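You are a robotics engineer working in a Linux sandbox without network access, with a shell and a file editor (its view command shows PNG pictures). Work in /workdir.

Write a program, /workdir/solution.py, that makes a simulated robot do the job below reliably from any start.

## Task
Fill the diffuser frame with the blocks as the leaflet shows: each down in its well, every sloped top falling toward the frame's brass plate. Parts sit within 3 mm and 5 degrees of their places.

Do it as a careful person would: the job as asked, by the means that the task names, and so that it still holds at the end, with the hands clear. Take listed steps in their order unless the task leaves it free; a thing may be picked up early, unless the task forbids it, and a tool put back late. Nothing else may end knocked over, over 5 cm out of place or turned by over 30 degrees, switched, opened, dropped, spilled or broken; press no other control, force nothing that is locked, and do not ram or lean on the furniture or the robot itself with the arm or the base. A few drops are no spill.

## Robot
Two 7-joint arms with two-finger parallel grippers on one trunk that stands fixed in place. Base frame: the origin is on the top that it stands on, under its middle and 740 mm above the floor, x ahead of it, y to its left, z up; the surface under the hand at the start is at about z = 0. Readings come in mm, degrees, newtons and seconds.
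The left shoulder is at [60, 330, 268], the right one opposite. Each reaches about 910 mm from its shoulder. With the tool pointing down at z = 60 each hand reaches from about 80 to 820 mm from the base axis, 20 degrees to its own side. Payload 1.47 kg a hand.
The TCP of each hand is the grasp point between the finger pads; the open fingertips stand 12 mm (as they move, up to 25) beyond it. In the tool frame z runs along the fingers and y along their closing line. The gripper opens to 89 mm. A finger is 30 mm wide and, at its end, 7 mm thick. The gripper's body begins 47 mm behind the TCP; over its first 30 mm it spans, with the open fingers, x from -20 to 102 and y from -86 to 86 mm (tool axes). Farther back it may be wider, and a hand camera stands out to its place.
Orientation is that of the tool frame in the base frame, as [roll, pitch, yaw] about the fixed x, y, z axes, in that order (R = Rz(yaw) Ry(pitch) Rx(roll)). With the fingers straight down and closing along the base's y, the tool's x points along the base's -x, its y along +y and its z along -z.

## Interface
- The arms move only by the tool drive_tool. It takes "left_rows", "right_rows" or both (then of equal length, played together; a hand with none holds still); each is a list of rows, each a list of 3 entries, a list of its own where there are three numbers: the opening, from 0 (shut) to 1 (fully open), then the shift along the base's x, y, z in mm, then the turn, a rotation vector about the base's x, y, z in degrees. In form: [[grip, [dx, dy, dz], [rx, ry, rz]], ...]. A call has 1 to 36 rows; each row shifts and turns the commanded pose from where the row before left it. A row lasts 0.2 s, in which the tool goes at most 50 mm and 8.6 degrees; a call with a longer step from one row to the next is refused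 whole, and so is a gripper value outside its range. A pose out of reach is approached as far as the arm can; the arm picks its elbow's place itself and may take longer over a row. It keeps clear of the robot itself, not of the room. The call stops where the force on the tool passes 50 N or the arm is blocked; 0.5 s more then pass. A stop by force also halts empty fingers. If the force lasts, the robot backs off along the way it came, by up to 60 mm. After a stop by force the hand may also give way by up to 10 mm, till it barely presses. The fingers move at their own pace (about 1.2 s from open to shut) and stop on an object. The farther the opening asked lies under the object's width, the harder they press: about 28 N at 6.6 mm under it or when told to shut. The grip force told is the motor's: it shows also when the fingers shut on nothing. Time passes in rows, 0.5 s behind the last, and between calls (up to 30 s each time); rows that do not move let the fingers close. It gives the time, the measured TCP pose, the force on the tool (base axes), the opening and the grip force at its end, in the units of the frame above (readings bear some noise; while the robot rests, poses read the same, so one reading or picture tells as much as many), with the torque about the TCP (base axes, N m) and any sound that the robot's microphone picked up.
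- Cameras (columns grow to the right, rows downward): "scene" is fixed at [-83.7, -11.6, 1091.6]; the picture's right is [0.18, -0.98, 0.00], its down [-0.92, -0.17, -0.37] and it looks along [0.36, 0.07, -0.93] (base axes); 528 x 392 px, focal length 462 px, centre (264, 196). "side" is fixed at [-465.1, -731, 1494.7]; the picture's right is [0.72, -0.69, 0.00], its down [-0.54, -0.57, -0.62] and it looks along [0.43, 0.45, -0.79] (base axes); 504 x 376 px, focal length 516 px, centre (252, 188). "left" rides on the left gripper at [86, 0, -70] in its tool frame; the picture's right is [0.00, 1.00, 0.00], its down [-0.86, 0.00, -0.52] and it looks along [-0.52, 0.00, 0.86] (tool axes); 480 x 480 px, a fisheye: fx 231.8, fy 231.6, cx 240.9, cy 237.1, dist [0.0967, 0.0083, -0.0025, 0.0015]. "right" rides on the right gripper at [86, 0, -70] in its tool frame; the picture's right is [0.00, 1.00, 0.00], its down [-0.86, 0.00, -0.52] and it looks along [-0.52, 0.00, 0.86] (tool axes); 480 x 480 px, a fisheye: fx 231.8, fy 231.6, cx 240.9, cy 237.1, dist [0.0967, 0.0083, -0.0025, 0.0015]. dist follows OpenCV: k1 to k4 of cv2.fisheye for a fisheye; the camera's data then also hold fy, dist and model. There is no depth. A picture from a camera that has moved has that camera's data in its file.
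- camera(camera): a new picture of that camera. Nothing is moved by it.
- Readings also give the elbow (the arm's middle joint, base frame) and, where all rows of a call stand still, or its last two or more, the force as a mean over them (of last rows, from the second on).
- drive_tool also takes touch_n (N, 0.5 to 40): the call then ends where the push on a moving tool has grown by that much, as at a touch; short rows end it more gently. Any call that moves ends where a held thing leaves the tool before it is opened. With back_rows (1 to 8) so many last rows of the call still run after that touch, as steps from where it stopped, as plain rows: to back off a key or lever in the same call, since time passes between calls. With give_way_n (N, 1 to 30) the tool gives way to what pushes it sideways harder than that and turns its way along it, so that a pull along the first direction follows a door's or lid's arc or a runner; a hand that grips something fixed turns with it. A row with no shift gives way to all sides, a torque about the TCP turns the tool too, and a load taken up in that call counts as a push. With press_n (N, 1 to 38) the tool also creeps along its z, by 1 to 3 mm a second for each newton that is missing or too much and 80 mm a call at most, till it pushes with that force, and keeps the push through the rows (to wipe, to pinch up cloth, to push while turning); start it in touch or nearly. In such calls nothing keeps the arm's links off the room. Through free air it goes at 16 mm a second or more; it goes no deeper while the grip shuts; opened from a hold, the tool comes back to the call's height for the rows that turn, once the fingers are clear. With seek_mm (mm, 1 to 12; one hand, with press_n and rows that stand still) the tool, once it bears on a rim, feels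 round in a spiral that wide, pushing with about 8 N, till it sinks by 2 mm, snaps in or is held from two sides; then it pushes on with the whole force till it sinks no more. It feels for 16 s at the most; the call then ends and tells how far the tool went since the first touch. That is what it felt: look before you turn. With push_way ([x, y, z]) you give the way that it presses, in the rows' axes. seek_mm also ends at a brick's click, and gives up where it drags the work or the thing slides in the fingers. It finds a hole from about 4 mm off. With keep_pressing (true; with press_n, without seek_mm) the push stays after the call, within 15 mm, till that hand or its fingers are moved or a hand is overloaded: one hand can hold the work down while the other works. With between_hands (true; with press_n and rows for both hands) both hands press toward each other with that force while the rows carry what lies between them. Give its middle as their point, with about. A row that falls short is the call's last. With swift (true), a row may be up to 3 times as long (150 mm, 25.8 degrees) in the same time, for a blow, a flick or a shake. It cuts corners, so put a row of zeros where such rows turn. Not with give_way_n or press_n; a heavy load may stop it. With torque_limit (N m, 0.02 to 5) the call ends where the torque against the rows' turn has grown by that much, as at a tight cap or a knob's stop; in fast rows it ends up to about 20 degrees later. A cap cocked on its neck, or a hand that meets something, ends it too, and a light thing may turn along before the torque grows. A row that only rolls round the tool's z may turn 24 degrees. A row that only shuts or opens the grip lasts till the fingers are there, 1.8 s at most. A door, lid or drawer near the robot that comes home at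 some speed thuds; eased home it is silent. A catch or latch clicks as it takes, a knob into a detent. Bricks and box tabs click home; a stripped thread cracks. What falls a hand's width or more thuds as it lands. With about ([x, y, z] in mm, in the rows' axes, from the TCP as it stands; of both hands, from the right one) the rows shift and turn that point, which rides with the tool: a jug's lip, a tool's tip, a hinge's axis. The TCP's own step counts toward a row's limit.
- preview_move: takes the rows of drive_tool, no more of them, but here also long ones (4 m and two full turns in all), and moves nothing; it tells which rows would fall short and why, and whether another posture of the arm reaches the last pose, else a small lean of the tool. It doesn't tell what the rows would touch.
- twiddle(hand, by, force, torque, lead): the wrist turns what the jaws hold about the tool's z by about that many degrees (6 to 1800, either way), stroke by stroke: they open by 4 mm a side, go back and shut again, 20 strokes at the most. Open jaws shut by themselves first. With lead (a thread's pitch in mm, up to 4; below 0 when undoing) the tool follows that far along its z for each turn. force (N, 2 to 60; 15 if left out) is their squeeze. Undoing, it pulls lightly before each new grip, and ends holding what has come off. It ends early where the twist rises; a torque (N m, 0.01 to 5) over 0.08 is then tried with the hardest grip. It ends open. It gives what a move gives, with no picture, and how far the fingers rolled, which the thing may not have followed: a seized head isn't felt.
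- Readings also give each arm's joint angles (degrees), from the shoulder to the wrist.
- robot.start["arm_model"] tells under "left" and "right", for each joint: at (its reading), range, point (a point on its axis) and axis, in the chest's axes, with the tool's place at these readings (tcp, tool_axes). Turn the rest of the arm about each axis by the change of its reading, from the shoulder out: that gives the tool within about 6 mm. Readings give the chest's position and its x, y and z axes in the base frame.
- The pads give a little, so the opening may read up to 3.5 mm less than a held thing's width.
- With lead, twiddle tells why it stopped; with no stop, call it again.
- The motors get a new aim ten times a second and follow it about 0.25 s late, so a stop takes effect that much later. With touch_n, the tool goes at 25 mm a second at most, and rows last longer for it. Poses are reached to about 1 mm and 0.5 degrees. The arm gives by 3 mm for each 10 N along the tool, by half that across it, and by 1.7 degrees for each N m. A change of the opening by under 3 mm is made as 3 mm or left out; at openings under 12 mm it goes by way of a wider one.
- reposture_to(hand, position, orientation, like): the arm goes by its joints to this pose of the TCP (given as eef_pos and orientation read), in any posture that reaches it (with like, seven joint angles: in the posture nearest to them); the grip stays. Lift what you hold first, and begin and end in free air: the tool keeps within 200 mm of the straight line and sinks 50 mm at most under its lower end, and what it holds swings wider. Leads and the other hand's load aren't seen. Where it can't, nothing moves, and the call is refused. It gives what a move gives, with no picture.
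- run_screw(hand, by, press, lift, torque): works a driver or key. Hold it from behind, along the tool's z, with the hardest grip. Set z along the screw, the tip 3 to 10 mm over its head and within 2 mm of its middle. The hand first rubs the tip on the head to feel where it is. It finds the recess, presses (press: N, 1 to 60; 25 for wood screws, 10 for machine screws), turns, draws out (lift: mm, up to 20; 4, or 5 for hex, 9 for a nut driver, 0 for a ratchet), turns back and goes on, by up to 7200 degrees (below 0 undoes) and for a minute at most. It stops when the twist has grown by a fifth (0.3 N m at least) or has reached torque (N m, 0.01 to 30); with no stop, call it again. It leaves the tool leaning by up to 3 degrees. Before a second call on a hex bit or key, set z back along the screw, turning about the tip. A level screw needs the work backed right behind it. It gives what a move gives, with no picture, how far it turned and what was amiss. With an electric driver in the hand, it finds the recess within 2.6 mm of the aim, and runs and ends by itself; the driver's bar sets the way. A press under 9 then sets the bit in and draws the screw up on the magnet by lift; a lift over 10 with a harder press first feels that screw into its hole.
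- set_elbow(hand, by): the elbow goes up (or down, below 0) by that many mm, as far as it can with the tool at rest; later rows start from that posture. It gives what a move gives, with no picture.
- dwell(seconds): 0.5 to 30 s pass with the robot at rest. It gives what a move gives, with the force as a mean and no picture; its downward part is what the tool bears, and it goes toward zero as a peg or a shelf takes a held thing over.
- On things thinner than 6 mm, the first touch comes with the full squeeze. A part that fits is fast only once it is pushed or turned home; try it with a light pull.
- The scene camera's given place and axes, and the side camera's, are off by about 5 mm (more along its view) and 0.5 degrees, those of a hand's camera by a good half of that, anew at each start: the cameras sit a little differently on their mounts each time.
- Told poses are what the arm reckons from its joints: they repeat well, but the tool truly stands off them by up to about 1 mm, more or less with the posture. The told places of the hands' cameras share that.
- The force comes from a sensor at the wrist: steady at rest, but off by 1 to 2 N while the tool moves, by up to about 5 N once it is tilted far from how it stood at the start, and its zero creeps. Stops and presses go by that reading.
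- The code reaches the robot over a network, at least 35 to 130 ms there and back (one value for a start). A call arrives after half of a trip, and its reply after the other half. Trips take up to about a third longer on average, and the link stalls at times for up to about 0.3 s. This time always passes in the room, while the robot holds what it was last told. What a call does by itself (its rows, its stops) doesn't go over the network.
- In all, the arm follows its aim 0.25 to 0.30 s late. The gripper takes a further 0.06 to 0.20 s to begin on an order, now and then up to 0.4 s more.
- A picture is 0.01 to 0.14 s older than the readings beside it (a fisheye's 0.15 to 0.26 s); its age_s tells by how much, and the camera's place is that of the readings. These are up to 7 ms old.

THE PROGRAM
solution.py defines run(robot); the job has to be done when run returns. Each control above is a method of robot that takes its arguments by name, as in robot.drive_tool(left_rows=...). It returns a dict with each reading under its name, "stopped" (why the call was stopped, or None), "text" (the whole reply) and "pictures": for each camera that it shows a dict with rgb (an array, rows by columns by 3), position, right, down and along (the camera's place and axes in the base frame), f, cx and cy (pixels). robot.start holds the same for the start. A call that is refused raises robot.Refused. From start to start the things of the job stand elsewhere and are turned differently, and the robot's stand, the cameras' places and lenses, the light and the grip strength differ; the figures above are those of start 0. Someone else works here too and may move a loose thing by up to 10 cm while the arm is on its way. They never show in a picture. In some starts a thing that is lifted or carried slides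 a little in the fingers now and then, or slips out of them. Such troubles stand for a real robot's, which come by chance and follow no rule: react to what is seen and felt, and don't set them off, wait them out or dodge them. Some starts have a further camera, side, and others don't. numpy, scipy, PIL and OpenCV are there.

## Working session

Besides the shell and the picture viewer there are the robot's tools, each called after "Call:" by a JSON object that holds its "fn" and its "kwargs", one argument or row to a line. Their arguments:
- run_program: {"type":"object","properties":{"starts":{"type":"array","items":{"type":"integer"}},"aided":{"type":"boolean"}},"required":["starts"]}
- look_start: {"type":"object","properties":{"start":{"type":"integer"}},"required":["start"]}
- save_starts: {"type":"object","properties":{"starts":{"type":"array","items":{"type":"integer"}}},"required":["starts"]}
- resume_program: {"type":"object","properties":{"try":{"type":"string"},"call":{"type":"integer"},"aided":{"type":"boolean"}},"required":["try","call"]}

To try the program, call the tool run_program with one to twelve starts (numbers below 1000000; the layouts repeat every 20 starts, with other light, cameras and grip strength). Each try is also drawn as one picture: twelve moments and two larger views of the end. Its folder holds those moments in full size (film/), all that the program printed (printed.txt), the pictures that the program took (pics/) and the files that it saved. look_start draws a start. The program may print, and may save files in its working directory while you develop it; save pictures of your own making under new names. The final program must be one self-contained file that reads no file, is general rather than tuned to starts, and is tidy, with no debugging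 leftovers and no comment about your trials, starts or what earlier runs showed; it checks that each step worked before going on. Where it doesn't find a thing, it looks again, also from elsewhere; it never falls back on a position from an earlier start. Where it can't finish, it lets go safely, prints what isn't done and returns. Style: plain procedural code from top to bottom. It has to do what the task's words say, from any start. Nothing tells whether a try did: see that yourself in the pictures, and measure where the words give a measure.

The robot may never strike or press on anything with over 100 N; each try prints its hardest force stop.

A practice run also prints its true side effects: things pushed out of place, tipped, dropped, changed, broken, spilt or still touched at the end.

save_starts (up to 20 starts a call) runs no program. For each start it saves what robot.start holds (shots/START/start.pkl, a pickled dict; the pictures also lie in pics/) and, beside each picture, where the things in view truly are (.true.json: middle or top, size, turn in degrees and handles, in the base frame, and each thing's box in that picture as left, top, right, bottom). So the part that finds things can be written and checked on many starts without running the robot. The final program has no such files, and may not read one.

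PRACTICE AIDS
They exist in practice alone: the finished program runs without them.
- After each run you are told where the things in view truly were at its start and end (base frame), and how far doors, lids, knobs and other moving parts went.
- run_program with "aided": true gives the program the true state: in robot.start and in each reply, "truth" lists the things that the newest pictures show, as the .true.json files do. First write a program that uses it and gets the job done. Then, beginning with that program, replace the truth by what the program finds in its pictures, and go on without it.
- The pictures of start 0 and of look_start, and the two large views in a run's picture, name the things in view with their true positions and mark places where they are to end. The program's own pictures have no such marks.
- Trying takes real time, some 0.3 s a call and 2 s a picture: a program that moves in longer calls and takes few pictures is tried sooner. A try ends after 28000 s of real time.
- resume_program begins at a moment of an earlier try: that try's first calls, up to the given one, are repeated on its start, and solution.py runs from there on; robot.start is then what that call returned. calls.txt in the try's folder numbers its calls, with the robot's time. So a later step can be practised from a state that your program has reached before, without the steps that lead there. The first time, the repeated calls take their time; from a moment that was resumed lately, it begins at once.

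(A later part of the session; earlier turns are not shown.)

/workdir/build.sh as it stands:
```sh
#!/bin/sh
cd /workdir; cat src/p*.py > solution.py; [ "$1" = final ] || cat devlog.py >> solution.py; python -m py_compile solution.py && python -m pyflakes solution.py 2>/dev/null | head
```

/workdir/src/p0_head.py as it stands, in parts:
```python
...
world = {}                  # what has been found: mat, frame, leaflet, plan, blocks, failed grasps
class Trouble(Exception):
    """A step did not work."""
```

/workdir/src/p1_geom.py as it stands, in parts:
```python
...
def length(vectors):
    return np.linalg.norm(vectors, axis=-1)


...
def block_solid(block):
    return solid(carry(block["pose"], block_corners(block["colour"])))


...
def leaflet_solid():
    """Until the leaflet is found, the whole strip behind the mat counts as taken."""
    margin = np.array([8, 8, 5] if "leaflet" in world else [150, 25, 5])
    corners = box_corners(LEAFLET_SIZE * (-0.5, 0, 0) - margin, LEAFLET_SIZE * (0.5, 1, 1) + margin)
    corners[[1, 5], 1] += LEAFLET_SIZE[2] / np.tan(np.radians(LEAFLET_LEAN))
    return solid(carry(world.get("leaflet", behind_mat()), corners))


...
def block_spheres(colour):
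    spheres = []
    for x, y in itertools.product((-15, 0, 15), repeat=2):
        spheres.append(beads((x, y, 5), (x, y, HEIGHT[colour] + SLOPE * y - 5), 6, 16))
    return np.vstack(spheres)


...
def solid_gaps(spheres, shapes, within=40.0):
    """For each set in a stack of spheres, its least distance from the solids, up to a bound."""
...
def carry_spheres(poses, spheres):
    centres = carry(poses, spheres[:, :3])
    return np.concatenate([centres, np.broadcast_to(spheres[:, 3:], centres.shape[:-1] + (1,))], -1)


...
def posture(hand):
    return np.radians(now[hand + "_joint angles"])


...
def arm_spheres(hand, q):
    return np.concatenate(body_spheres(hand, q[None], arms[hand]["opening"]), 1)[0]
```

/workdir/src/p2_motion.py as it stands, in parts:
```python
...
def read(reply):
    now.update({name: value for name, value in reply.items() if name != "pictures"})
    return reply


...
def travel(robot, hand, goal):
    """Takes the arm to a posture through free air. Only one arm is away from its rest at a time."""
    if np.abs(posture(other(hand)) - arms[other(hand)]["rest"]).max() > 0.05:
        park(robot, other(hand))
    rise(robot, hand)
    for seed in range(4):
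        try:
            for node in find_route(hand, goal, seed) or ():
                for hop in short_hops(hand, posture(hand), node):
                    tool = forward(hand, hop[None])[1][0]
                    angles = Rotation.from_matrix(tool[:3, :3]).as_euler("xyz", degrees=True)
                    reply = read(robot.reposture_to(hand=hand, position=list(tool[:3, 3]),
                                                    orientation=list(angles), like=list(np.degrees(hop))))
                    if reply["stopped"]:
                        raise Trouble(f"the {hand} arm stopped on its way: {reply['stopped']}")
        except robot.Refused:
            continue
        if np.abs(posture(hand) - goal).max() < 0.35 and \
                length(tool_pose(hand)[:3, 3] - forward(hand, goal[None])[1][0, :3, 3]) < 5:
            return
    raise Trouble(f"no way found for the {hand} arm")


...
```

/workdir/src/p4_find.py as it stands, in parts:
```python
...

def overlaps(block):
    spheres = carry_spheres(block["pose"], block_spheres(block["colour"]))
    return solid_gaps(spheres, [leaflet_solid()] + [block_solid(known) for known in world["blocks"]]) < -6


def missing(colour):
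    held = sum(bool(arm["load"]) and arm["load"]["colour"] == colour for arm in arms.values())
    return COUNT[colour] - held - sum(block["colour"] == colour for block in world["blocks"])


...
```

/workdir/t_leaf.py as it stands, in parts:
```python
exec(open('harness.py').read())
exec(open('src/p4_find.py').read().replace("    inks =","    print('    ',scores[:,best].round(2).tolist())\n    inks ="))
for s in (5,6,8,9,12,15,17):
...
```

```bash
cd /workdir; python - <<'E'
import re
p='src/p2_motion.py'; s=open(p).read()
old=s[s.index("        if np.abs(posture(hand) - goal).max() < 0.35"):s.index('    raise Trouble(f"no way found')]
new='''        astray = length((arm_spheres(hand, posture(hand)) - arm_spheres(hand, goal))[:, :3])
        if astray.max() < 60 and astray[-1] < 8:
            return
'''
s=s.replace(old,new); open(p,'w').write(s)
p='src/p4_find.py'; s=open(p).read()
old=s[s.index("def overlaps(block):"):s.index("def missing(colour)")]
new='''def overlaps(block):
    spheres = carry_spheres(block["pose"], block_spheres(block["colour"]))
    others = [block_solid(known) for known in world["blocks"]]
    return solid_gaps(spheres, others) < -6 or solid_gaps(spheres, [leaflet_solid()]) < -16


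'''
s=s.replace(old,new); open(p,'w').write(s)
E
./build.sh
cat > lg.sh <<'E'
#!/bin/sh
# compact log of troubles
for d in runs/$1_start*; do echo "== $d"; grep -v "confirm.*True\|grip #\|frame moved\|drive off\|MOVE\|tour\|^Looking\|^All\|end$\|not found again" $d/log.txt | grep -v "^        " | sed 's/frame (.*missing/missing/; s/the commanded pose is now the measured one//; s/stopped (.* hand)://' | cut -c1-150; done
E
chmod +x lg.sh
```

```text
(no output)
```

Call:
{"fn": "run_program", "kwargs": {
  "starts": [10,11,13,14,15,16,17,18,19],
  "aided": true
}}

```text
start 10: the program ran to its end; ended at 1002 s after 583 calls; force stops 0; side effects: none; picture: runs/012_start10/film.png
truly, at the start (base frame, mm): diffuser block middle [224.0, -93.0, 31.0], turned -94.0 degrees; diffuser block middle [319.0, 382.0, 44.0], turned 89.0 degrees; diffuser block middle [319.0, -178.0, 56.0], turned 6.0 degrees; diffuser block middle [319.0, 297.0, 31.0], turned -175.0 degrees; diffuser block middle [319.0, -263.0, 44.0], turned -90.0 degrees; diffuser block middle [414.0, -93.0, 44.0], turned 2.0 degrees; diffuser block middle [113.0, -124.0, 61.0], turned -156.0 degrees; diffuser block middle [224.0, 382.0, 31.0], turned -93.0 degrees; diffuser block middle [414.0, 382.0, 69.0], turned -6.0 degrees; diffuser block middle [414.0, -178.0, 56.0], turned -177.0 degrees; diffuser block middle [213.0, 578.0, 20.0], turned -29.0 degrees; diffuser block middle [224.0, 297.0, 31.0], turned -174.0 degrees; diffuser block middle [203.0, -307.0, 69.0], turned 120.0 degrees; diffuser block middle [112.0, 465.0, 20.0], turned -88.0 degrees; diffuser block middle [319.0, -93.0, 31.0], turned -180.0 degrees; diffuser leaflet middle [574.0, 102.0, 133.0],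 turned -90.0 degrees
truly, at the end (base frame, mm): diffuser block middle [284.0, 57.0, 43.0], turned -90.0 degrees; diffuser block middle [329.0, 192.0, 56.0], turned -90.0 degrees; diffuser block middle [330.0, 12.0, 68.0], turned -90.0 degrees; diffuser block middle [283.0, 193.0, 43.0], turned -90.0 degrees; diffuser block middle [284.0, 12.0, 56.0], turned -90.0 degrees; diffuser block middle [374.0, 58.0, 56.0], turned -90.0 degrees; diffuser block middle [330.0, 57.0, 81.0], turned -90.0 degrees; diffuser block middle [328.0, 102.0, 43.0], turned -90.0 degrees; diffuser block middle [329.0, 147.0, 81.0], turned -90.0 degrees; diffuser block middle [284.0, 103.0, 68.0], turned -90.0 degrees; diffuser block middle [374.0, 193.0, 68.0], turned -90.0 degrees; diffuser block middle [374.0, 148.0, 43.0], turned -90.0 degrees; diffuser block middle [374.0, 103.0, 81.0], turned -90.0 degrees; diffuser block middle [284.0, 148.0, 56.0], turned -90.0 degrees; diffuser block middle [375.0, 12.0, 43.0], turned -90.0 degrees; diffuser frame middle [329.0, 102.0, 22.0], turned -90.0 degrees
All blocks are in their wells.

start 11: the program ran to its end; ended at 1156 s after 672 calls; force stops 0; side effects: none; picture: runs/012_start11/film.png
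truly, at the start (base frame, mm): diffuser block middle [274.0, -243.0, 31.0], turned -94.0 degrees; diffuser block middle [369.0, 232.0, 44.0], turned 89.0 degrees; diffuser block middle [369.0, -328.0, 56.0], turned 6.0 degrees; diffuser block middle [369.0, 147.0, 31.0], turned -175.0 degrees; diffuser block middle [369.0, -413.0, 44.0], turned -90.0 degrees; diffuser block middle [476.0, -215.0, 44.0], turned -20.0 degrees; diffuser block middle [221.0, -345.0, 69.0], turned 17.0 degrees; diffuser block middle [274.0, 232.0, 31.0], turned -93.0 degrees; diffuser block middle [464.0, 232.0, 69.0], turned -6.0 degrees; diffuser block middle [464.0, -328.0, 56.0], turned -177.0 degrees; diffuser block middle [255.0, 361.0, 56.0], turned -118.0 degrees; diffuser block middle [274.0, 147.0, 31.0], turned -174.0 degrees; diffuser block middle [131.0, -487.0, 61.0], turned -26.0 degrees; diffuser block middle [150.0, 226.0, 20.0], turned 86.0 degrees; diffuser block middle [369.0, -243.0, 31.0], turned -180.0 degrees; diffuser leaflet middle [631.0, -37.0, 133.0], turned -89.0 degrees
truly, at the end (base frame, mm): diffuser block middle [333.0, -93.0, 43.0], turned -90.0 degrees; diffuser block middle [379.0, 42.0, 56.0], turned -90.0 degrees; diffuser block middle [379.0, -138.0, 68.0], turned -90.0 degrees; diffuser block middle [334.0, 42.0, 43.0], turned -90.0 degrees; diffuser block middle [334.0, -138.0, 56.0], turned -90.0 degrees; diffuser block middle [334.0, -2.0, 56.0], turned -90.0 degrees; diffuser block middle [424.0, -48.0, 81.0], turned -90.0 degrees; diffuser block middle [379.0, -48.0, 43.0], turned -90.0 degrees; diffuser block middle [379.0, -2.0, 81.0], turned -90.0 degrees; diffuser block middle [334.0, -47.0, 68.0], turned -90.0 degrees; diffuser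 block middle [424.0, 43.0, 68.0], turned -90.0 degrees; diffuser block middle [424.0, -3.0, 43.0], turned -90.0 degrees; diffuser block middle [379.0, -92.0, 81.0], turned -90.0 degrees; diffuser block middle [425.0, -92.0, 56.0], turned -90.0 degrees; diffuser block middle [425.0, -139.0, 43.0], turned -90.0 degrees
All blocks are in their wells.

start 13: the program ran to its end; ended at 1034 s after 623 calls; force stops 0; side effects: none; picture: runs/012_start13/film.png
truly, at the start (base frame, mm): diffuser block middle [224.0, -93.0, 31.0], turned -94.0 degrees; diffuser block middle [319.0, 382.0, 44.0], turned 89.0 degrees; diffuser block middle [188.0, -32.0, 56.0], turned -84.0 degrees; diffuser block middle [319.0, 297.0, 31.0], turned -175.0 degrees; diffuser block middle [319.0, -263.0, 44.0], turned -90.0 degrees; diffuser block middle [425.0, -76.0, 44.0], turned 73.0 degrees; diffuser block middle [83.0, -173.0, 20.0], turned 67.0 degrees; diffuser block middle [224.0, 382.0, 31.0], turned -93.0 degrees; diffuser block middle [414.0, 382.0, 69.0], turned -6.0 degrees; diffuser block middle [414.0, -178.0, 56.0], turned -177.0 degrees; diffuser block middle [319.0, 467.0, 56.0], turned -94.0 degrees; diffuser block middle [224.0, 297.0, 31.0], turned -174.0 degrees; diffuser block middle [224.0, -263.0, 69.0], turned 173.0 degrees; diffuser block middle [195.0, 452.0, 44.0], turned -172.0 degrees; diffuser block middle [319.0, -93.0, 31.0], turned -180.0 degrees; diffuser leaflet middle [574.0, 102.0, 133.0], turned -90.0 degrees
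truly, at the end (base frame, mm): diffuser block middle [284.0, 57.0, 43.0], turned -90.0 degrees; diffuser block middle [329.0, 193.0, 56.0], turned -90.0 degrees; diffuser block middle [329.0, 12.0, 68.0], turned -90.0 degrees; diffuser block middle [283.0, 193.0, 43.0], turned -90.0 degrees; diffuser block middle [284.0, 12.0, 56.0], turned -90.0 degrees; diffuser block middle [374.0, 57.0, 56.0], turned -90.0 degrees; diffuser block middle [375.0, 102.0, 81.0], turned -90.0 degrees; diffuser block middle [330.0, 102.0, 43.0], turned -90.0 degrees; diffuser block middle [330.0, 148.0, 81.0], turned -90.0 degrees; diffuser block middle [284.0, 103.0, 68.0], turned -90.0 degrees; diffuser block middle [374.0, 193.0, 68.0], turned -90.0 degrees; diffuser block middle [375.0, 147.0, 43.0], turned -90.0 degrees; diffuser block middle [329.0, 58.0, 81.0], turned -90.0 degrees; diffuser block middle [284.0, 148.0, 56.0], turned -90.0 degrees; diffuser block middle [374.0, 12.0, 43.0], turned -90.0 degrees; diffuser frame middle [329.0, 102.0, 22.0], turned -90.0 degrees
All blocks are in their wells.

start 14: the program ran to its end; ended at 1029 s after 561 calls; force stops 0; side effects: none; picture: runs/012_start14/film.png
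truly, at the start (base frame, mm): diffuser block middle [224.0, -93.0, 31.0], turned -94.0 degrees; diffuser block middle [319.0, 382.0, 44.0], turned 89.0 degrees; diffuser block middle [319.0, -178.0, 56.0], turned 6.0 degrees; diffuser block middle [319.0, 297.0, 31.0], turned -175.0 degrees; diffuser block middle [319.0, -263.0, 44.0], turned -90.0 degrees; diffuser block middle [414.0, -93.0, 44.0], turned 2.0 degrees; diffuser block middle [188.0, -168.0, 69.0], turned 88.0 degrees; diffuser block middle [224.0, 382.0, 31.0], turned -93.0 degrees; diffuser block middle [414.0, -178.0, 56.0], turned -177.0 degrees; diffuser block middle [319.0, 467.0, 56.0], turned -94.0 degrees; diffuser block middle [224.0, 297.0, 31.0], turned -174.0 degrees; diffuser block middle [29.0, -221.0, 61.0], turned 49.0 degrees; diffuser block middle [224.0, 467.0, 44.0], turned -177.0 degrees; diffuser block middle [319.0, -93.0, 31.0], turned -180.0 degrees; diffuser leaflet middle [581.0, 107.0, 133.0], turned -90.0 degrees; diffuser frame middle [328.0, 102.0, 22.0], turned -90.0 degrees
truly, at the end (base frame, mm): diffuser block middle [284.0, 56.0, 43.0], turned -90.0 degrees; diffuser block middle [284.0, 147.0, 56.0], turned -90.0 degrees; diffuser block middle [330.0, 11.0, 68.0], turned -90.0 degrees; diffuser block middle [284.0, 192.0, 43.0], turned -90.0 degrees; diffuser block middle [285.0, 12.0, 56.0], turned -90.0 degrees; diffuser block middle [375.0, 58.0, 56.0], turned -90.0 degrees; diffuser block middle [329.0, 58.0, 81.0], turned -90.0 degrees; diffuser block middle [330.0, 102.0, 43.0], turned -90.0 degrees; diffuser block middle [329.0, 148.0, 81.0], turned -90.0 degrees; diffuser block middle [284.0, 103.0, 68.0], turned -90.0 degrees; diffuser block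 middle [374.0, 193.0, 68.0], turned -90.0 degrees; diffuser block middle [375.0, 147.0, 43.0], turned -90.0 degrees; diffuser block middle [374.0, 103.0, 81.0], turned -90.0 degrees; diffuser block middle [329.0, 193.0, 56.0], turned -90.0 degrees; diffuser block middle [375.0, 12.0, 43.0], turned -90.0 degrees; diffuser frame middle [329.0, 102.0, 22.0], turned -90.0 degrees
All blocks are in their wells.

start 15: the program ran to its end; ended at 1328 s after 788 calls; force stops 0; side effects: none; picture: runs/012_start15/film.png
truly, at the start (base frame, mm): diffuser block middle [224.0, -93.0, 31.0], turned -94.0 degrees; diffuser block middle [319.0, 382.0, 44.0], turned 89.0 degrees; diffuser block middle [319.0, -178.0, 56.0], turned 6.0 degrees; diffuser block middle [319.0, 297.0, 31.0], turned -175.0 degrees; diffuser block middle [178.0, -2.0, 44.0], turned -146.0 degrees; diffuser block middle [405.0, -85.0, 44.0], turned 156.0 degrees; diffuser block middle [228.0, -351.0, 61.0], turned 134.0 degrees; diffuser block middle [224.0, 382.0, 31.0], turned -93.0 degrees; diffuser block middle [414.0, 382.0, 69.0], turned -6.0 degrees; diffuser block middle [414.0, -178.0, 56.0], turned -177.0 degrees; diffuser block middle [319.0, 467.0, 56.0], turned -94.0 degrees; diffuser block middle [224.0, 297.0, 31.0], turned -174.0 degrees; diffuser block middle [179.0, -252.0, 69.0], turned -168.0 degrees; diffuser block middle [171.0, 502.0, 44.0], turned 76.0 degrees; diffuser block middle [319.0, -93.0, 31.0], turned -180.0 degrees; diffuser leaflet middle [580.0, 60.0, 133.0], turned -91.0 degrees
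truly, at the end (base frame, mm): diffuser block middle [283.0, 57.0, 43.0], turned -90.0 degrees; diffuser block middle [328.0, 192.0, 56.0], turned -90.0 degrees; diffuser block middle [328.0, 37.0, 61.0], turned -90.0 degrees; diffuser block middle [283.0, 192.0, 43.0], turned -90.0 degrees; diffuser block middle [284.0, 12.0, 56.0], turned -90.0 degrees; diffuser block middle [374.0, 58.0, 56.0], turned -90.0 degrees; diffuser block middle [228.0, -351.0, 61.0], turned 134.0 degrees; diffuser block middle [328.0, 103.0, 43.0], turned -90.0 degrees; diffuser block middle [414.0, 382.0, 69.0], turned -6.0 degrees; diffuser block middle [284.0, 102.0, 68.0], turned -90.0 degrees; diffuser block middle [374.0, 193.0, 68.0], turned -90.0 degrees; diffuser block middle [374.0, 147.0, 43.0], turned -91.0 degrees; diffuser block middle [179.0, -252.0, 69.0], turned -168.0 degrees; diffuser block middle [283.0, 147.0, 56.0], turned -90.0 degrees; diffuser block middle [373.0, 12.0, 43.0], turned -90.0 degrees; diffuser frame middle [328.0, 102.0, 22.0], turned -90.0 degrees
Stopped: no red block can be taken
Not done: these blocks are not in their wells: 1 red, 3 blue.

start 16: the program ran to its end; ended at 910 s after 528 calls; force stops 0; side effects: none; picture: runs/012_start16/film.png
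truly, at the start (base frame, mm): diffuser block middle [224.0, -93.0, 31.0], turned -94.0 degrees; diffuser block middle [193.0, 578.0, 20.0], turned 12.0 degrees; diffuser block middle [319.0, -178.0, 56.0], turned 6.0 degrees; diffuser block middle [319.0, 297.0, 31.0], turned -175.0 degrees; diffuser block middle [319.0, -263.0, 44.0], turned -90.0 degrees; diffuser block middle [414.0, -93.0, 44.0], turned 2.0 degrees; diffuser block middle [175.0, -170.0, 69.0], turned -130.0 degrees; diffuser block middle [224.0, 382.0, 31.0], turned -93.0 degrees; diffuser block middle [414.0, 382.0, 69.0], turned -6.0 degrees; diffuser block middle [414.0, -178.0, 56.0], turned -177.0 degrees; diffuser block middle [319.0, 467.0, 56.0], turned -94.0 degrees; diffuser block middle [224.0, 297.0, 31.0], turned -174.0 degrees; diffuser block middle [187.0, -305.0, 69.0], turned 151.0 degrees; diffuser block middle [184.0, 454.0, 44.0], turned -24.0 degrees; diffuser block middle [319.0, -93.0, 31.0], turned -180.0 degrees; diffuser leaflet middle [574.0, 102.0, 133.0], turned -90.0 degrees
truly, at the end (base frame, mm): diffuser block middle [284.0, 56.0, 43.0], turned -90.0 degrees; diffuser block middle [284.0, 147.0, 56.0], turned -90.0 degrees; diffuser block middle [330.0, 12.0, 68.0], turned -90.0 degrees; diffuser block middle [283.0, 193.0, 43.0], turned -90.0 degrees; diffuser block middle [284.0, 12.0, 56.0], turned -90.0 degrees; diffuser block middle [375.0, 56.0, 56.0], turned -90.0 degrees; diffuser block middle [329.0, 56.0, 81.0], turned -90.0 degrees; diffuser block middle [329.0, 102.0, 43.0], turned -90.0 degrees; diffuser block middle [330.0, 148.0, 81.0], turned -90.0 degrees; diffuser block middle [284.0, 102.0, 68.0], turned -90.0 degrees; diffuser block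 middle [374.0, 193.0, 68.0], turned -90.0 degrees; diffuser block middle [374.0, 147.0, 43.0], turned -91.0 degrees; diffuser block middle [375.0, 102.0, 81.0], turned -89.0 degrees; diffuser block middle [329.0, 192.0, 56.0], turned -90.0 degrees; diffuser block middle [374.0, 12.0, 43.0], turned -90.0 degrees; diffuser frame middle [329.0, 102.0, 22.0], turned -90.0 degrees
All blocks are in their wells.

start 17: the program ran to its end; ended at 1033 s after 631 calls; force stops 0; side effects: none; picture: runs/012_start17/film.png
truly, at the start (base frame, mm): diffuser block middle [274.0, -93.0, 31.0], turned -94.0 degrees; diffuser block middle [163.0, 516.0, 20.0], turned 112.0 degrees; diffuser block middle [369.0, -178.0, 56.0], turned 6.0 degrees; diffuser block middle [369.0, 297.0, 31.0], turned -175.0 degrees; diffuser block middle [369.0, -263.0, 44.0], turned -90.0 degrees; diffuser block middle [461.0, -73.0, 44.0], turned 3.0 degrees; diffuser block middle [142.0, -103.0, 20.0], turned 89.0 degrees; diffuser block middle [274.0, 382.0, 31.0], turned -93.0 degrees; diffuser block middle [464.0, 382.0, 69.0], turned -6.0 degrees; diffuser block middle [464.0, -178.0, 56.0], turned -177.0 degrees; diffuser block middle [369.0, 467.0, 56.0], turned -94.0 degrees; diffuser block middle [274.0, 297.0, 31.0], turned -174.0 degrees; diffuser block middle [229.0, -272.0, 69.0], turned 46.0 degrees; diffuser block middle [216.0, 449.0, 44.0], turned 64.0 degrees; diffuser block middle [369.0, -93.0, 31.0], turned -180.0 degrees; diffuser leaflet middle [624.0, 102.0, 133.0], turned -90.0 degrees
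truly, at the end (base frame, mm): diffuser block middle [333.0, 57.0, 43.0], turned -90.0 degrees; diffuser block middle [334.0, 12.0, 56.0], turned -90.0 degrees; diffuser block middle [380.0, 12.0, 68.0], turned -90.0 degrees; diffuser block middle [333.0, 193.0, 43.0], turned -90.0 degrees; diffuser block middle [379.0, 193.0, 56.0], turned -90.0 degrees; diffuser block middle [424.0, 58.0, 56.0], turned -90.0 degrees; diffuser block middle [425.0, 103.0, 81.0], turned -90.0 degrees; diffuser block middle [379.0, 103.0, 43.0], turned -90.0 degrees; diffuser block middle [379.0, 148.0, 81.0], turned -90.0 degrees; diffuser block middle [334.0, 102.0, 68.0], turned -90.0 degrees; diffuser block middle [423.0, 194.0, 68.0], turned -90.0 degrees; diffuser block middle [424.0, 147.0, 43.0], turned -90.0 degrees; diffuser block middle [379.0, 58.0, 81.0], turned -90.0 degrees; diffuser block middle [334.0, 148.0, 56.0], turned -90.0 degrees; diffuser block middle [424.0, 12.0, 43.0], turned -89.0 degrees; diffuser frame middle [378.0, 103.0, 22.0], turned -90.0 degrees
All blocks are in their wells.

start 18: the program ran to its end; ended at 866 s after 523 calls; force stops 0; side effects: none; picture: runs/012_start18/film.png
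truly, at the start (base frame, mm): diffuser block middle [224.0, -93.0, 31.0], turned -94.0 degrees; diffuser block middle [319.0, 382.0, 44.0], turned 89.0 degrees; diffuser block middle [319.0, -178.0, 56.0], turned 6.0 degrees; diffuser block middle [319.0, 297.0, 31.0], turned -175.0 degrees; diffuser block middle [319.0, -263.0, 44.0], turned -90.0 degrees; diffuser block middle [414.0, -93.0, 44.0], turned 2.0 degrees; diffuser block middle [213.0, -302.0, 69.0], turned 7.0 degrees; diffuser block middle [224.0, 382.0, 31.0], turned -93.0 degrees; diffuser block middle [414.0, 382.0, 69.0], turned -6.0 degrees; diffuser block middle [414.0, -178.0, 56.0], turned -177.0 degrees; diffuser block middle [319.0, 467.0, 56.0], turned -94.0 degrees; diffuser block middle [224.0, 297.0, 31.0], turned -174.0 degrees; diffuser block middle [76.0, -85.0, 61.0], turned -169.0 degrees; diffuser block middle [169.0, 499.0, 44.0], turned 32.0 degrees; diffuser block middle [319.0, -93.0, 31.0], turned -180.0 degrees; diffuser leaflet middle [574.0, 102.0, 133.0], turned -90.0 degrees
truly, at the end (base frame, mm): diffuser block middle [283.0, 57.0, 43.0], turned -90.0 degrees; diffuser block middle [328.0, 192.0, 56.0], turned -90.0 degrees; diffuser block middle [329.0, 12.0, 68.0], turned -90.0 degrees; diffuser block middle [283.0, 192.0, 43.0], turned -90.0 degrees; diffuser block middle [283.0, 11.0, 56.0], turned -90.0 degrees; diffuser block middle [374.0, 57.0, 56.0], turned -90.0 degrees; diffuser block middle [329.0, 57.0, 81.0], turned -90.0 degrees; diffuser block middle [328.0, 102.0, 43.0], turned -90.0 degrees; diffuser block middle [329.0, 147.0, 81.0], turned -90.0 degrees; diffuser block middle [283.0, 102.0, 68.0], turned -90.0 degrees; diffuser block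 middle [373.0, 193.0, 68.0], turned -90.0 degrees; diffuser block middle [374.0, 147.0, 43.0], turned -90.0 degrees; diffuser block middle [373.0, 102.0, 81.0], turned -90.0 degrees; diffuser block middle [284.0, 147.0, 56.0], turned -90.0 degrees; diffuser block middle [374.0, 11.0, 43.0], turned -91.0 degrees; diffuser frame middle [328.0, 102.0, 22.0], turned -90.0 degrees
All blocks are in their wells.

start 19: the program ran to its end; ended at 958 s after 567 calls; force stops 0; side effects: none; picture: runs/012_start19/film.png
truly, at the start (base frame, mm): diffuser block middle [274.0, -143.0, 31.0], turned -94.0 degrees; diffuser block middle [369.0, 332.0, 44.0], turned 89.0 degrees; diffuser block middle [369.0, -228.0, 56.0], turned 6.0 degrees; diffuser block middle [369.0, 247.0, 31.0], turned -175.0 degrees; diffuser block middle [369.0, -313.0, 44.0], turned -90.0 degrees; diffuser block middle [454.0, -117.0, 44.0], turned 79.0 degrees; diffuser block middle [241.0, -354.0, 69.0], turned 21.0 degrees; diffuser block middle [274.0, 332.0, 31.0], turned -93.0 degrees; diffuser block middle [464.0, 332.0, 69.0], turned -6.0 degrees; diffuser block middle [464.0, -228.0, 56.0], turned -177.0 degrees; diffuser block middle [369.0, 417.0, 56.0], turned -94.0 degrees; diffuser block middle [274.0, 247.0, 31.0], turned -174.0 degrees; diffuser block middle [143.0, -257.0, 61.0], turned 178.0 degrees; diffuser block middle [170.0, 430.0, 20.0], turned -82.0 degrees; diffuser block middle [369.0, -143.0, 31.0], turned -180.0 degrees; diffuser leaflet middle [633.0, 149.0, 133.0], turned -89.0 degrees
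truly, at the end (base frame, mm): diffuser block middle [333.0, 6.0, 43.0], turned -90.0 degrees; diffuser block middle [378.0, 142.0, 56.0], turned -90.0 degrees; diffuser block middle [369.0, -228.0, 56.0], turned 6.0 degrees; diffuser block middle [334.0, 142.0, 43.0], turned -90.0 degrees; diffuser block middle [334.0, -38.0, 56.0], turned -90.0 degrees; diffuser block middle [424.0, 7.0, 56.0], turned -90.0 degrees; diffuser block middle [241.0, -354.0, 69.0], turned 21.0 degrees; diffuser block middle [379.0, 52.0, 43.0], turned -90.0 degrees; diffuser block middle [464.0, 332.0, 69.0], turned -6.0 degrees; diffuser block middle [464.0, -228.0, 56.0], turned -177.0 degrees; diffuser block middle [369.0, 417.0, 56.0], turned -94.0 degrees; diffuser block middle [424.0, 97.0, 43.0], turned -90.0 degrees; diffuser block middle [143.0, -257.0, 61.0], turned 178.0 degrees; diffuser block middle [260.0, 307.0, 28.0], turned -90.0 degrees; diffuser block middle [425.0, -38.0, 43.0], turned -90.0 degrees; diffuser frame middle [379.0, 52.0, 22.0], turned -90.0 degrees
Stopped: no way found for the right arm
Not done: these blocks are not in their wells: 1 yellow, 3 red, 3 blue.
```

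```bash
cd /workdir; ./lg.sh 012 | grep -v "survey done.*missing \[0, 0, 0, 0\]"
```

```text
== runs/012_start10
== runs/012_start11
[ 158| 255]    REPOSTURE  the held thing left the tool;  [28.0, -9.0, -0.0, 132.0, -0.0, 56.0, -152.0] [22.0, -16.0, 0.0, 139.0, 0.0, 58.0, -121.0]
[ 160| 255] GET CLEAR right Trouble('the right arm stopped on its way:  the held thing left the tool; ')
== runs/012_start13
[ 855| 744] GET CLEAR right Trouble('the block does not go down into its place')
== runs/012_start14
[ 770| 680] GET CLEAR left Trouble('no way found for the left arm')
== runs/012_start15
[ 570| 534]    REPOSTURE  the held thing left the tool;  [63.0, 4.0, -0.0, 114.0, 0.0, 62.0, 152.0] [41.0, -2.0, 10.0, 121.0, 1.0, 61.0, 58.0]
[ 575| 534] GET CLEAR right Trouble('the right arm stopped on its way:  the held thing left the tool; ')
[ 626| 569]    confirm #82 False red (2, 0) (328.7 11.4 67.9) yaw -89.9 tilt 0.0 score 0.10 n 299 rolled [0.1]  | true [328.0, 37.0, 61.0] yaw -90.0 t
[ 764| 688] GET CLEAR right Trouble("the red block can't be taken to its place in this grip")
[ 863| 757] GET CLEAR right Trouble('the right hand stopped on its way up: stopped in row 8 (right hand): the held thing left the tool; ')
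Stopped: no red block can be taken
Not done: these blocks are not in their wells: 1 red, 3 blue.
== runs/012_start16
== runs/012_start17
[ 353| 414]    GONE #48 yellow (368.5 -263.3 43.4) yaw -89.8 tilt 0.0  | true [301.0, -214.0, 44.0] yaw -93.0 tilt 0 err [67.5, -49.3, -0.6]
[ 353| 414] GET CLEAR right Trouble('the yellow block or one near it is not where it was')
[ 844| 763] GET CLEAR right Trouble("the blue block can't be taken to its place in this grip")
== runs/012_start18
[ 708| 612] GET CLEAR right Trouble('the right hand stopped on its way up: stopped in row 5 (right hand): the held thing left the tool; ')
== runs/012_start19
[ 520| 499] GET CLEAR right Trouble('the right hand did not get down: out of reach')
[ 595| 547] GET CLEAR right Trouble('the right hand did not get down: out of reach')
[ 680| 613] GET CLEAR right Trouble('the right hand did not get down: out of reach')
[ 750| 665]    REFUSED reposture_to it found no way there; nothing moved {'position': [257.0, 307.0, 186.0], 'like': [45.0, 54.0, 61.0, 67.0, -61.0, 8
[ 750| 665]    REFUSED reposture_to it found no way there; nothing moved {'position': [257.0, 307.0, 186.0], 'like': [45.0, 54.0, 61.0, 67.0, -61.0, 8
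[ 750| 666]    REFUSED reposture_to it found no way there; nothing moved {'position': [257.0, 307.0, 186.0], 'like': [45.0, 54.0, 61.0, 67.0, -61.0, 8
[ 750| 666]    REFUSED reposture_to it found no way there; nothing moved {'position': [257.0, 307.0, 186.0], 'like': [45.0, 54.0, 61.0, 67.0, -61.0, 8
[ 750| 666] GET CLEAR right Trouble('no way found for the right arm')
[ 819| 713] GET CLEAR right Trouble('the right hand did not get down: out of reach')
[ 892| 769]    REFUSED reposture_to it found no way there; nothing moved {'position': [258.0, 307.0, 186.0], 'like': [45.0, 54.0, 61.0, 67.0, -61.0, 8
[ 892| 769]    REFUSED reposture_to it found no way there; nothing moved {'position': [258.0, 307.0, 186.0], 'like': [45.0, 54.0, 61.0, 67.0, -61.0, 8
[ 892| 769]    REFUSED reposture_to it found no way there; nothing moved {'position': [258.0, 307.0, 186.0], 'like': [45.0, 54.0, 61.0, 67.0, -61.0, 8
[ 892| 770]    REFUSED reposture_to it found no way there; nothing moved {'position': [258.0, 307.0, 186.0], 'like': [45.0, 54.0, 61.0, 67.0, -61.0, 8
[ 892| 770] GET CLEAR right Trouble('no way found for the right arm')
[ 957| 828]    REFUSED reposture_to it found no way there; nothing moved {'position': [257.0, 307.0, 186.0], 'like': [45.0, 54.0, 61.0, 67.0, -60.0, 8
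[ 957| 829]    REFUSED reposture_to it found no way there; nothing moved {'position': [257.0, 307.0, 186.0], 'like': [45.0, 54.0, 61.0, 67.0, -60.0, 8
[ 957| 829]    REFUSED reposture_to it found no way there; nothing moved {'position': [257.0, 307.0, 186.0], 'like': [45.0, 54.0, 61.0, 67.0, -60.0, 8
[ 957| 829]    REFUSED reposture_to it found no way there; nothing moved {'position': [257.0, 307.0, 186.0], 'like': [45.0, 54.0, 61.0, 67.0, -60.0, 8
[ 957| 829] GET CLEAR right Trouble('no way found for the right arm')
Stopped: no way found for the right arm
Not done: these blocks are not in their wells: 1 yellow, 3 red, 3 blue.
```

```bash
cd /workdir; grep -v "confirm.*True\|frame moved\|drive off\|tour" runs/012_start15/log.txt | tail -32 | cut -c1-190 | head -22; echo; grep -v "confirm.*True\|grip #\|frame moved\|drive off\|tour\|^Looking" runs/012_start19/log.txt | sed -n '10,32p' | cut -c1-260
```

```text
Looking again: the red block can't be taken to its place in this grip
[ 834| 739] survey done #111 frame (328.8 101.7 8.0) yaw -89.9 tilt 0.0  | true [328.0, 102.0, 22.0] yaw -90.0 tilt 0 err [0.8, -0.3, 0.0] missing [0, 0, 0, 0] seated 10
        red (328.5 37.2 60.3) yaw -90.8 tilt 59.1  | true [328.0, 37.0, 61.0] yaw -90.0 tilt 59 err [0.5, 0.2, -0.7]
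[ 834| 742] MOVE red right (363.2 -213.3 55.9) yaw -0.6 tilt 0.0 lean 0>0 along depth 51 open 60 cost -4.3 -> (0, -1)
[ 863| 757] GET CLEAR right Trouble('the right hand stopped on its way up: stopped in row 8 (right hand): the held thing left the tool; the commanded pose is now the measured one')
Looking again: the right hand stopped on its way up: stopped in row 8 (right hand): the held thing left the tool; the commanded pose is now the measured one
[ 912| 808] survey done #125 frame (328.6 101.7 8.0) yaw -89.9 tilt 0.0  | true [328.0, 102.0, 22.0] yaw -90.0 tilt 0 err [0.6, -0.3, 0.0] missing [0, 0, 0, 0] seated 10
        red (328.6 37.2 60.5) yaw -89.8 tilt 59.1  | true [328.0, 37.0, 61.0] yaw -90.0 tilt 59 err [0.6, 0.2, -0.5]
[ 912| 815] MOVE red right (363.5 -213.3 55.9) yaw 0.1 tilt 0.0 lean 0>0 along depth 51 open 60 cost -4.3 -> (0, -1)
[ 956| 841]    grip #127 moved 3.0 [0.53, 0.69, 0.5] (283.8 101.3 199.2) yaw -89.8 tilt 0.4  | true [283.0, 102.0, 199.0] yaw -90.0 tilt 0 err [0.8, -0.7, 0.2]
[ 964| 848]    grip #128 moved 1.0 [0.71, 0.71, 0.44] (284.2 102.6 88.2) yaw -89.8 tilt 1.3  | true [283.0, 103.0, 89.0] yaw -90.0 tilt 0 err [1.2, -0.4, -0.8]
Looking again: no red block can be taken
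[1030| 902] survey done #142 frame (328.8 101.7 8.0) yaw -89.9 tilt 0.0  | true [328.0, 102.0, 22.0] yaw -90.0 tilt 0 err [0.8, -0.3, 0.0] missing [0, 0, 0, 0] seated 11
        red (327.8 36.9 59.9) yaw -90.0 tilt 59.2  | true [328.0, 37.0, 61.0] yaw -90.0 tilt 59 err [-0.2, -0.1, -1.1]
Looking again: no red block can be taken
[1087| 948] survey done #154 frame (328.6 101.8 8.0) yaw -89.9 tilt 0.0  | true [328.0, 102.0, 22.0] yaw -90.0 tilt 0 err [0.6, -0.2, 0.0] missing [0, 0, 0, 0] seated 11
        red (327.9 36.8 59.8) yaw -89.7 tilt 59.5  | true [328.0, 37.0, 61.0] yaw -90.0 tilt 59 err [-0.1, -0.2, -1.2]
Looking again: no red block can be taken
[1151| 996] survey done #166 frame (328.8 101.7 8.0) yaw -90.0 tilt 0.0  | true [328.0, 102.0, 22.0] yaw -90.0 tilt 0 err [0.8, -0.3, -0.0] missing [0, 0, 0, 0] seated 11
        red (328.2 36.9 60.1) yaw -89.1 tilt 59.4  | true [328.0, 37.0, 61.0] yaw -90.0 tilt 59 err [0.2, -0.1, -0.9]
Looking again: no red block can be taken
[1213|1045] survey done #178 frame (328.6 101.6 8.0) yaw -89.9 tilt 0.0  | true [328.0, 102.0, 22.0] yaw -90.0 tilt 0 err [0.6, -0.4, 0.0] missing [0, 0, 0, 0] seated 11

[ 413| 420] MOVE yellow right (368.7 -312.7 43.4) yaw -90.6 tilt 0.0 lean 0>0 along depth 46 open 60 cost -4.4 -> (2, -1)
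[ 456| 458] MOVE yellow left (170.7 429.5 20.0) yaw -80.7 tilt 90.0 lean 15>15 across depth 30 open 60 cost -4.6 -> (295.7 306.8 28.0) yaw -90.0 tilt 90.0
[ 504| 489] MOVE yellow right (260.7 306.6 28.0) yaw -90.2 tilt 90.0 lean 15>75 across depth 33 open 60 cost -1.1 -> (308.2 291.8 8.0) yaw 135.0 tilt 0.0
[ 520| 499] GET CLEAR right Trouble('the right hand did not get down: out of reach')
[ 574| 532] survey done #75 frame (378.9 52.3 8.0) yaw -90.0 tilt 0.0  | true [379.0, 52.0, 22.0] yaw -90.0 tilt 0 err [-0.1, 0.3, 0.0] missing [0, 0, 0, 0] seated 8
        yellow (260.3 306.5 28.0) yaw -90.1 tilt 90.0  | true [260.0, 307.0, 28.0] yaw -90.0 tilt 90 err [0.3, -0.5, -0.0]
[ 574| 537] MOVE yellow right (260.3 306.5 28.0) yaw -90.1 tilt 90.0 lean 15>75 across depth 33 open 60 cost 0.9 -> (323.2 291.8 8.0) yaw 135.0 tilt 0.0
[ 595| 547] GET CLEAR right Trouble('the right hand did not get down: out of reach')
[ 653| 590] survey done #88 frame (378.9 52.3 8.0) yaw -90.1 tilt 0.0  | true [379.0, 52.0, 22.0] yaw -90.0 tilt 0 err [-0.1, 0.3, 0.0] missing [0, 0, 0, 0] seated 8
        yellow (260.5 306.5 28.0) yaw -89.6 tilt 90.0  | true [260.0, 307.0, 28.0] yaw -90.0 tilt 90 err [0.5, -0.5, -0.0]
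[ 653| 602] MOVE yellow right (260.5 306.5 28.0) yaw -89.6 tilt 90.0 lean 15>75 across depth 33 open 60 cost 2.9 -> (323.2 291.8 8.0) yaw 135.0 tilt 0.0
[ 680| 613] GET CLEAR right Trouble('the right hand did not get down: out of reach')
[ 734| 652] survey done #101 frame (378.8 52.2 8.0) yaw -90.1 tilt 0.0  | true [379.0, 52.0, 22.0] yaw -90.0 tilt 0 err [-0.2, 0.2, 0.0] missing [0, 0, 0, 0] seated 8
        yellow (260.2 306.7 28.0) yaw -90.0 tilt 90.0  | true [260.0, 307.0, 28.0] yaw -90.0 tilt 90 err [0.2, -0.3, -0.0]
[ 734| 659] MOVE yellow right (260.2 306.7 28.0) yaw -90.0 tilt 90.0 lean 15>75 across depth 33 open 60 cost 4.9 -> (323.2 291.8 8.0) yaw 135.0 tilt 0.0
[ 750| 665]    REFUSED reposture_to it found no way there; nothing moved {'position': [257.0, 307.0, 186.0], 'like': [45.0, 54.0, 61.0, 67.0, -61.0, 85.0, -79.0]} [15.0, -11.0, 20.0, 116.0, -29.0, 101.0, -42.0]
[ 750| 665]    REFUSED reposture_to it found no way there; nothing moved {'position': [257.0, 307.0, 186.0], 'like': [45.0, 54.0, 61.0, 67.0, -61.0, 85.0, -79.0]} [15.0, -11.0, 20.0, 116.0, -29.0, 101.0, -42.0]
[ 750| 666]    REFUSED reposture_to it found no way there; nothing moved {'position': [257.0, 307.0, 186.0], 'like': [45.0, 54.0, 61.0, 67.0, -61.0, 85.0, -79.0]} [15.0, -11.0, 20.0, 116.0, -29.0, 101.0, -42.0]
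[ 750| 666]    REFUSED reposture_to it found no way there; nothing moved {'position': [257.0, 307.0, 186.0], 'like': [45.0, 54.0, 61.0, 67.0, -61.0, 85.0, -79.0]} [15.0, -11.0, 20.0, 116.0, -29.0, 101.0, -42.0]
[ 750| 666] GET CLEAR right Trouble('no way found for the right arm')
[ 799| 700] survey done #113 frame (378.7 52.2 8.0) yaw -90.0 tilt 0.0  | true [379.0, 52.0, 22.0] yaw -90.0 tilt 0 err [-0.3, 0.2, 0.0] missing [0, 0, 0, 0] seated 8
        yellow (260.1 306.8 28.0) yaw -90.0 tilt 90.0  | true [260.0, 307.0, 28.0] yaw -90.0 tilt 90 err [0.1, -0.2, -0.0]
[ 799| 705] MOVE yellow right (260.1 306.8 28.0) yaw -90.0 tilt 90.0 lean 15>75 across depth 33 open 60 cost 6.9 -> (323.2 291.8 8.0) yaw 135.0 tilt 0.0
```

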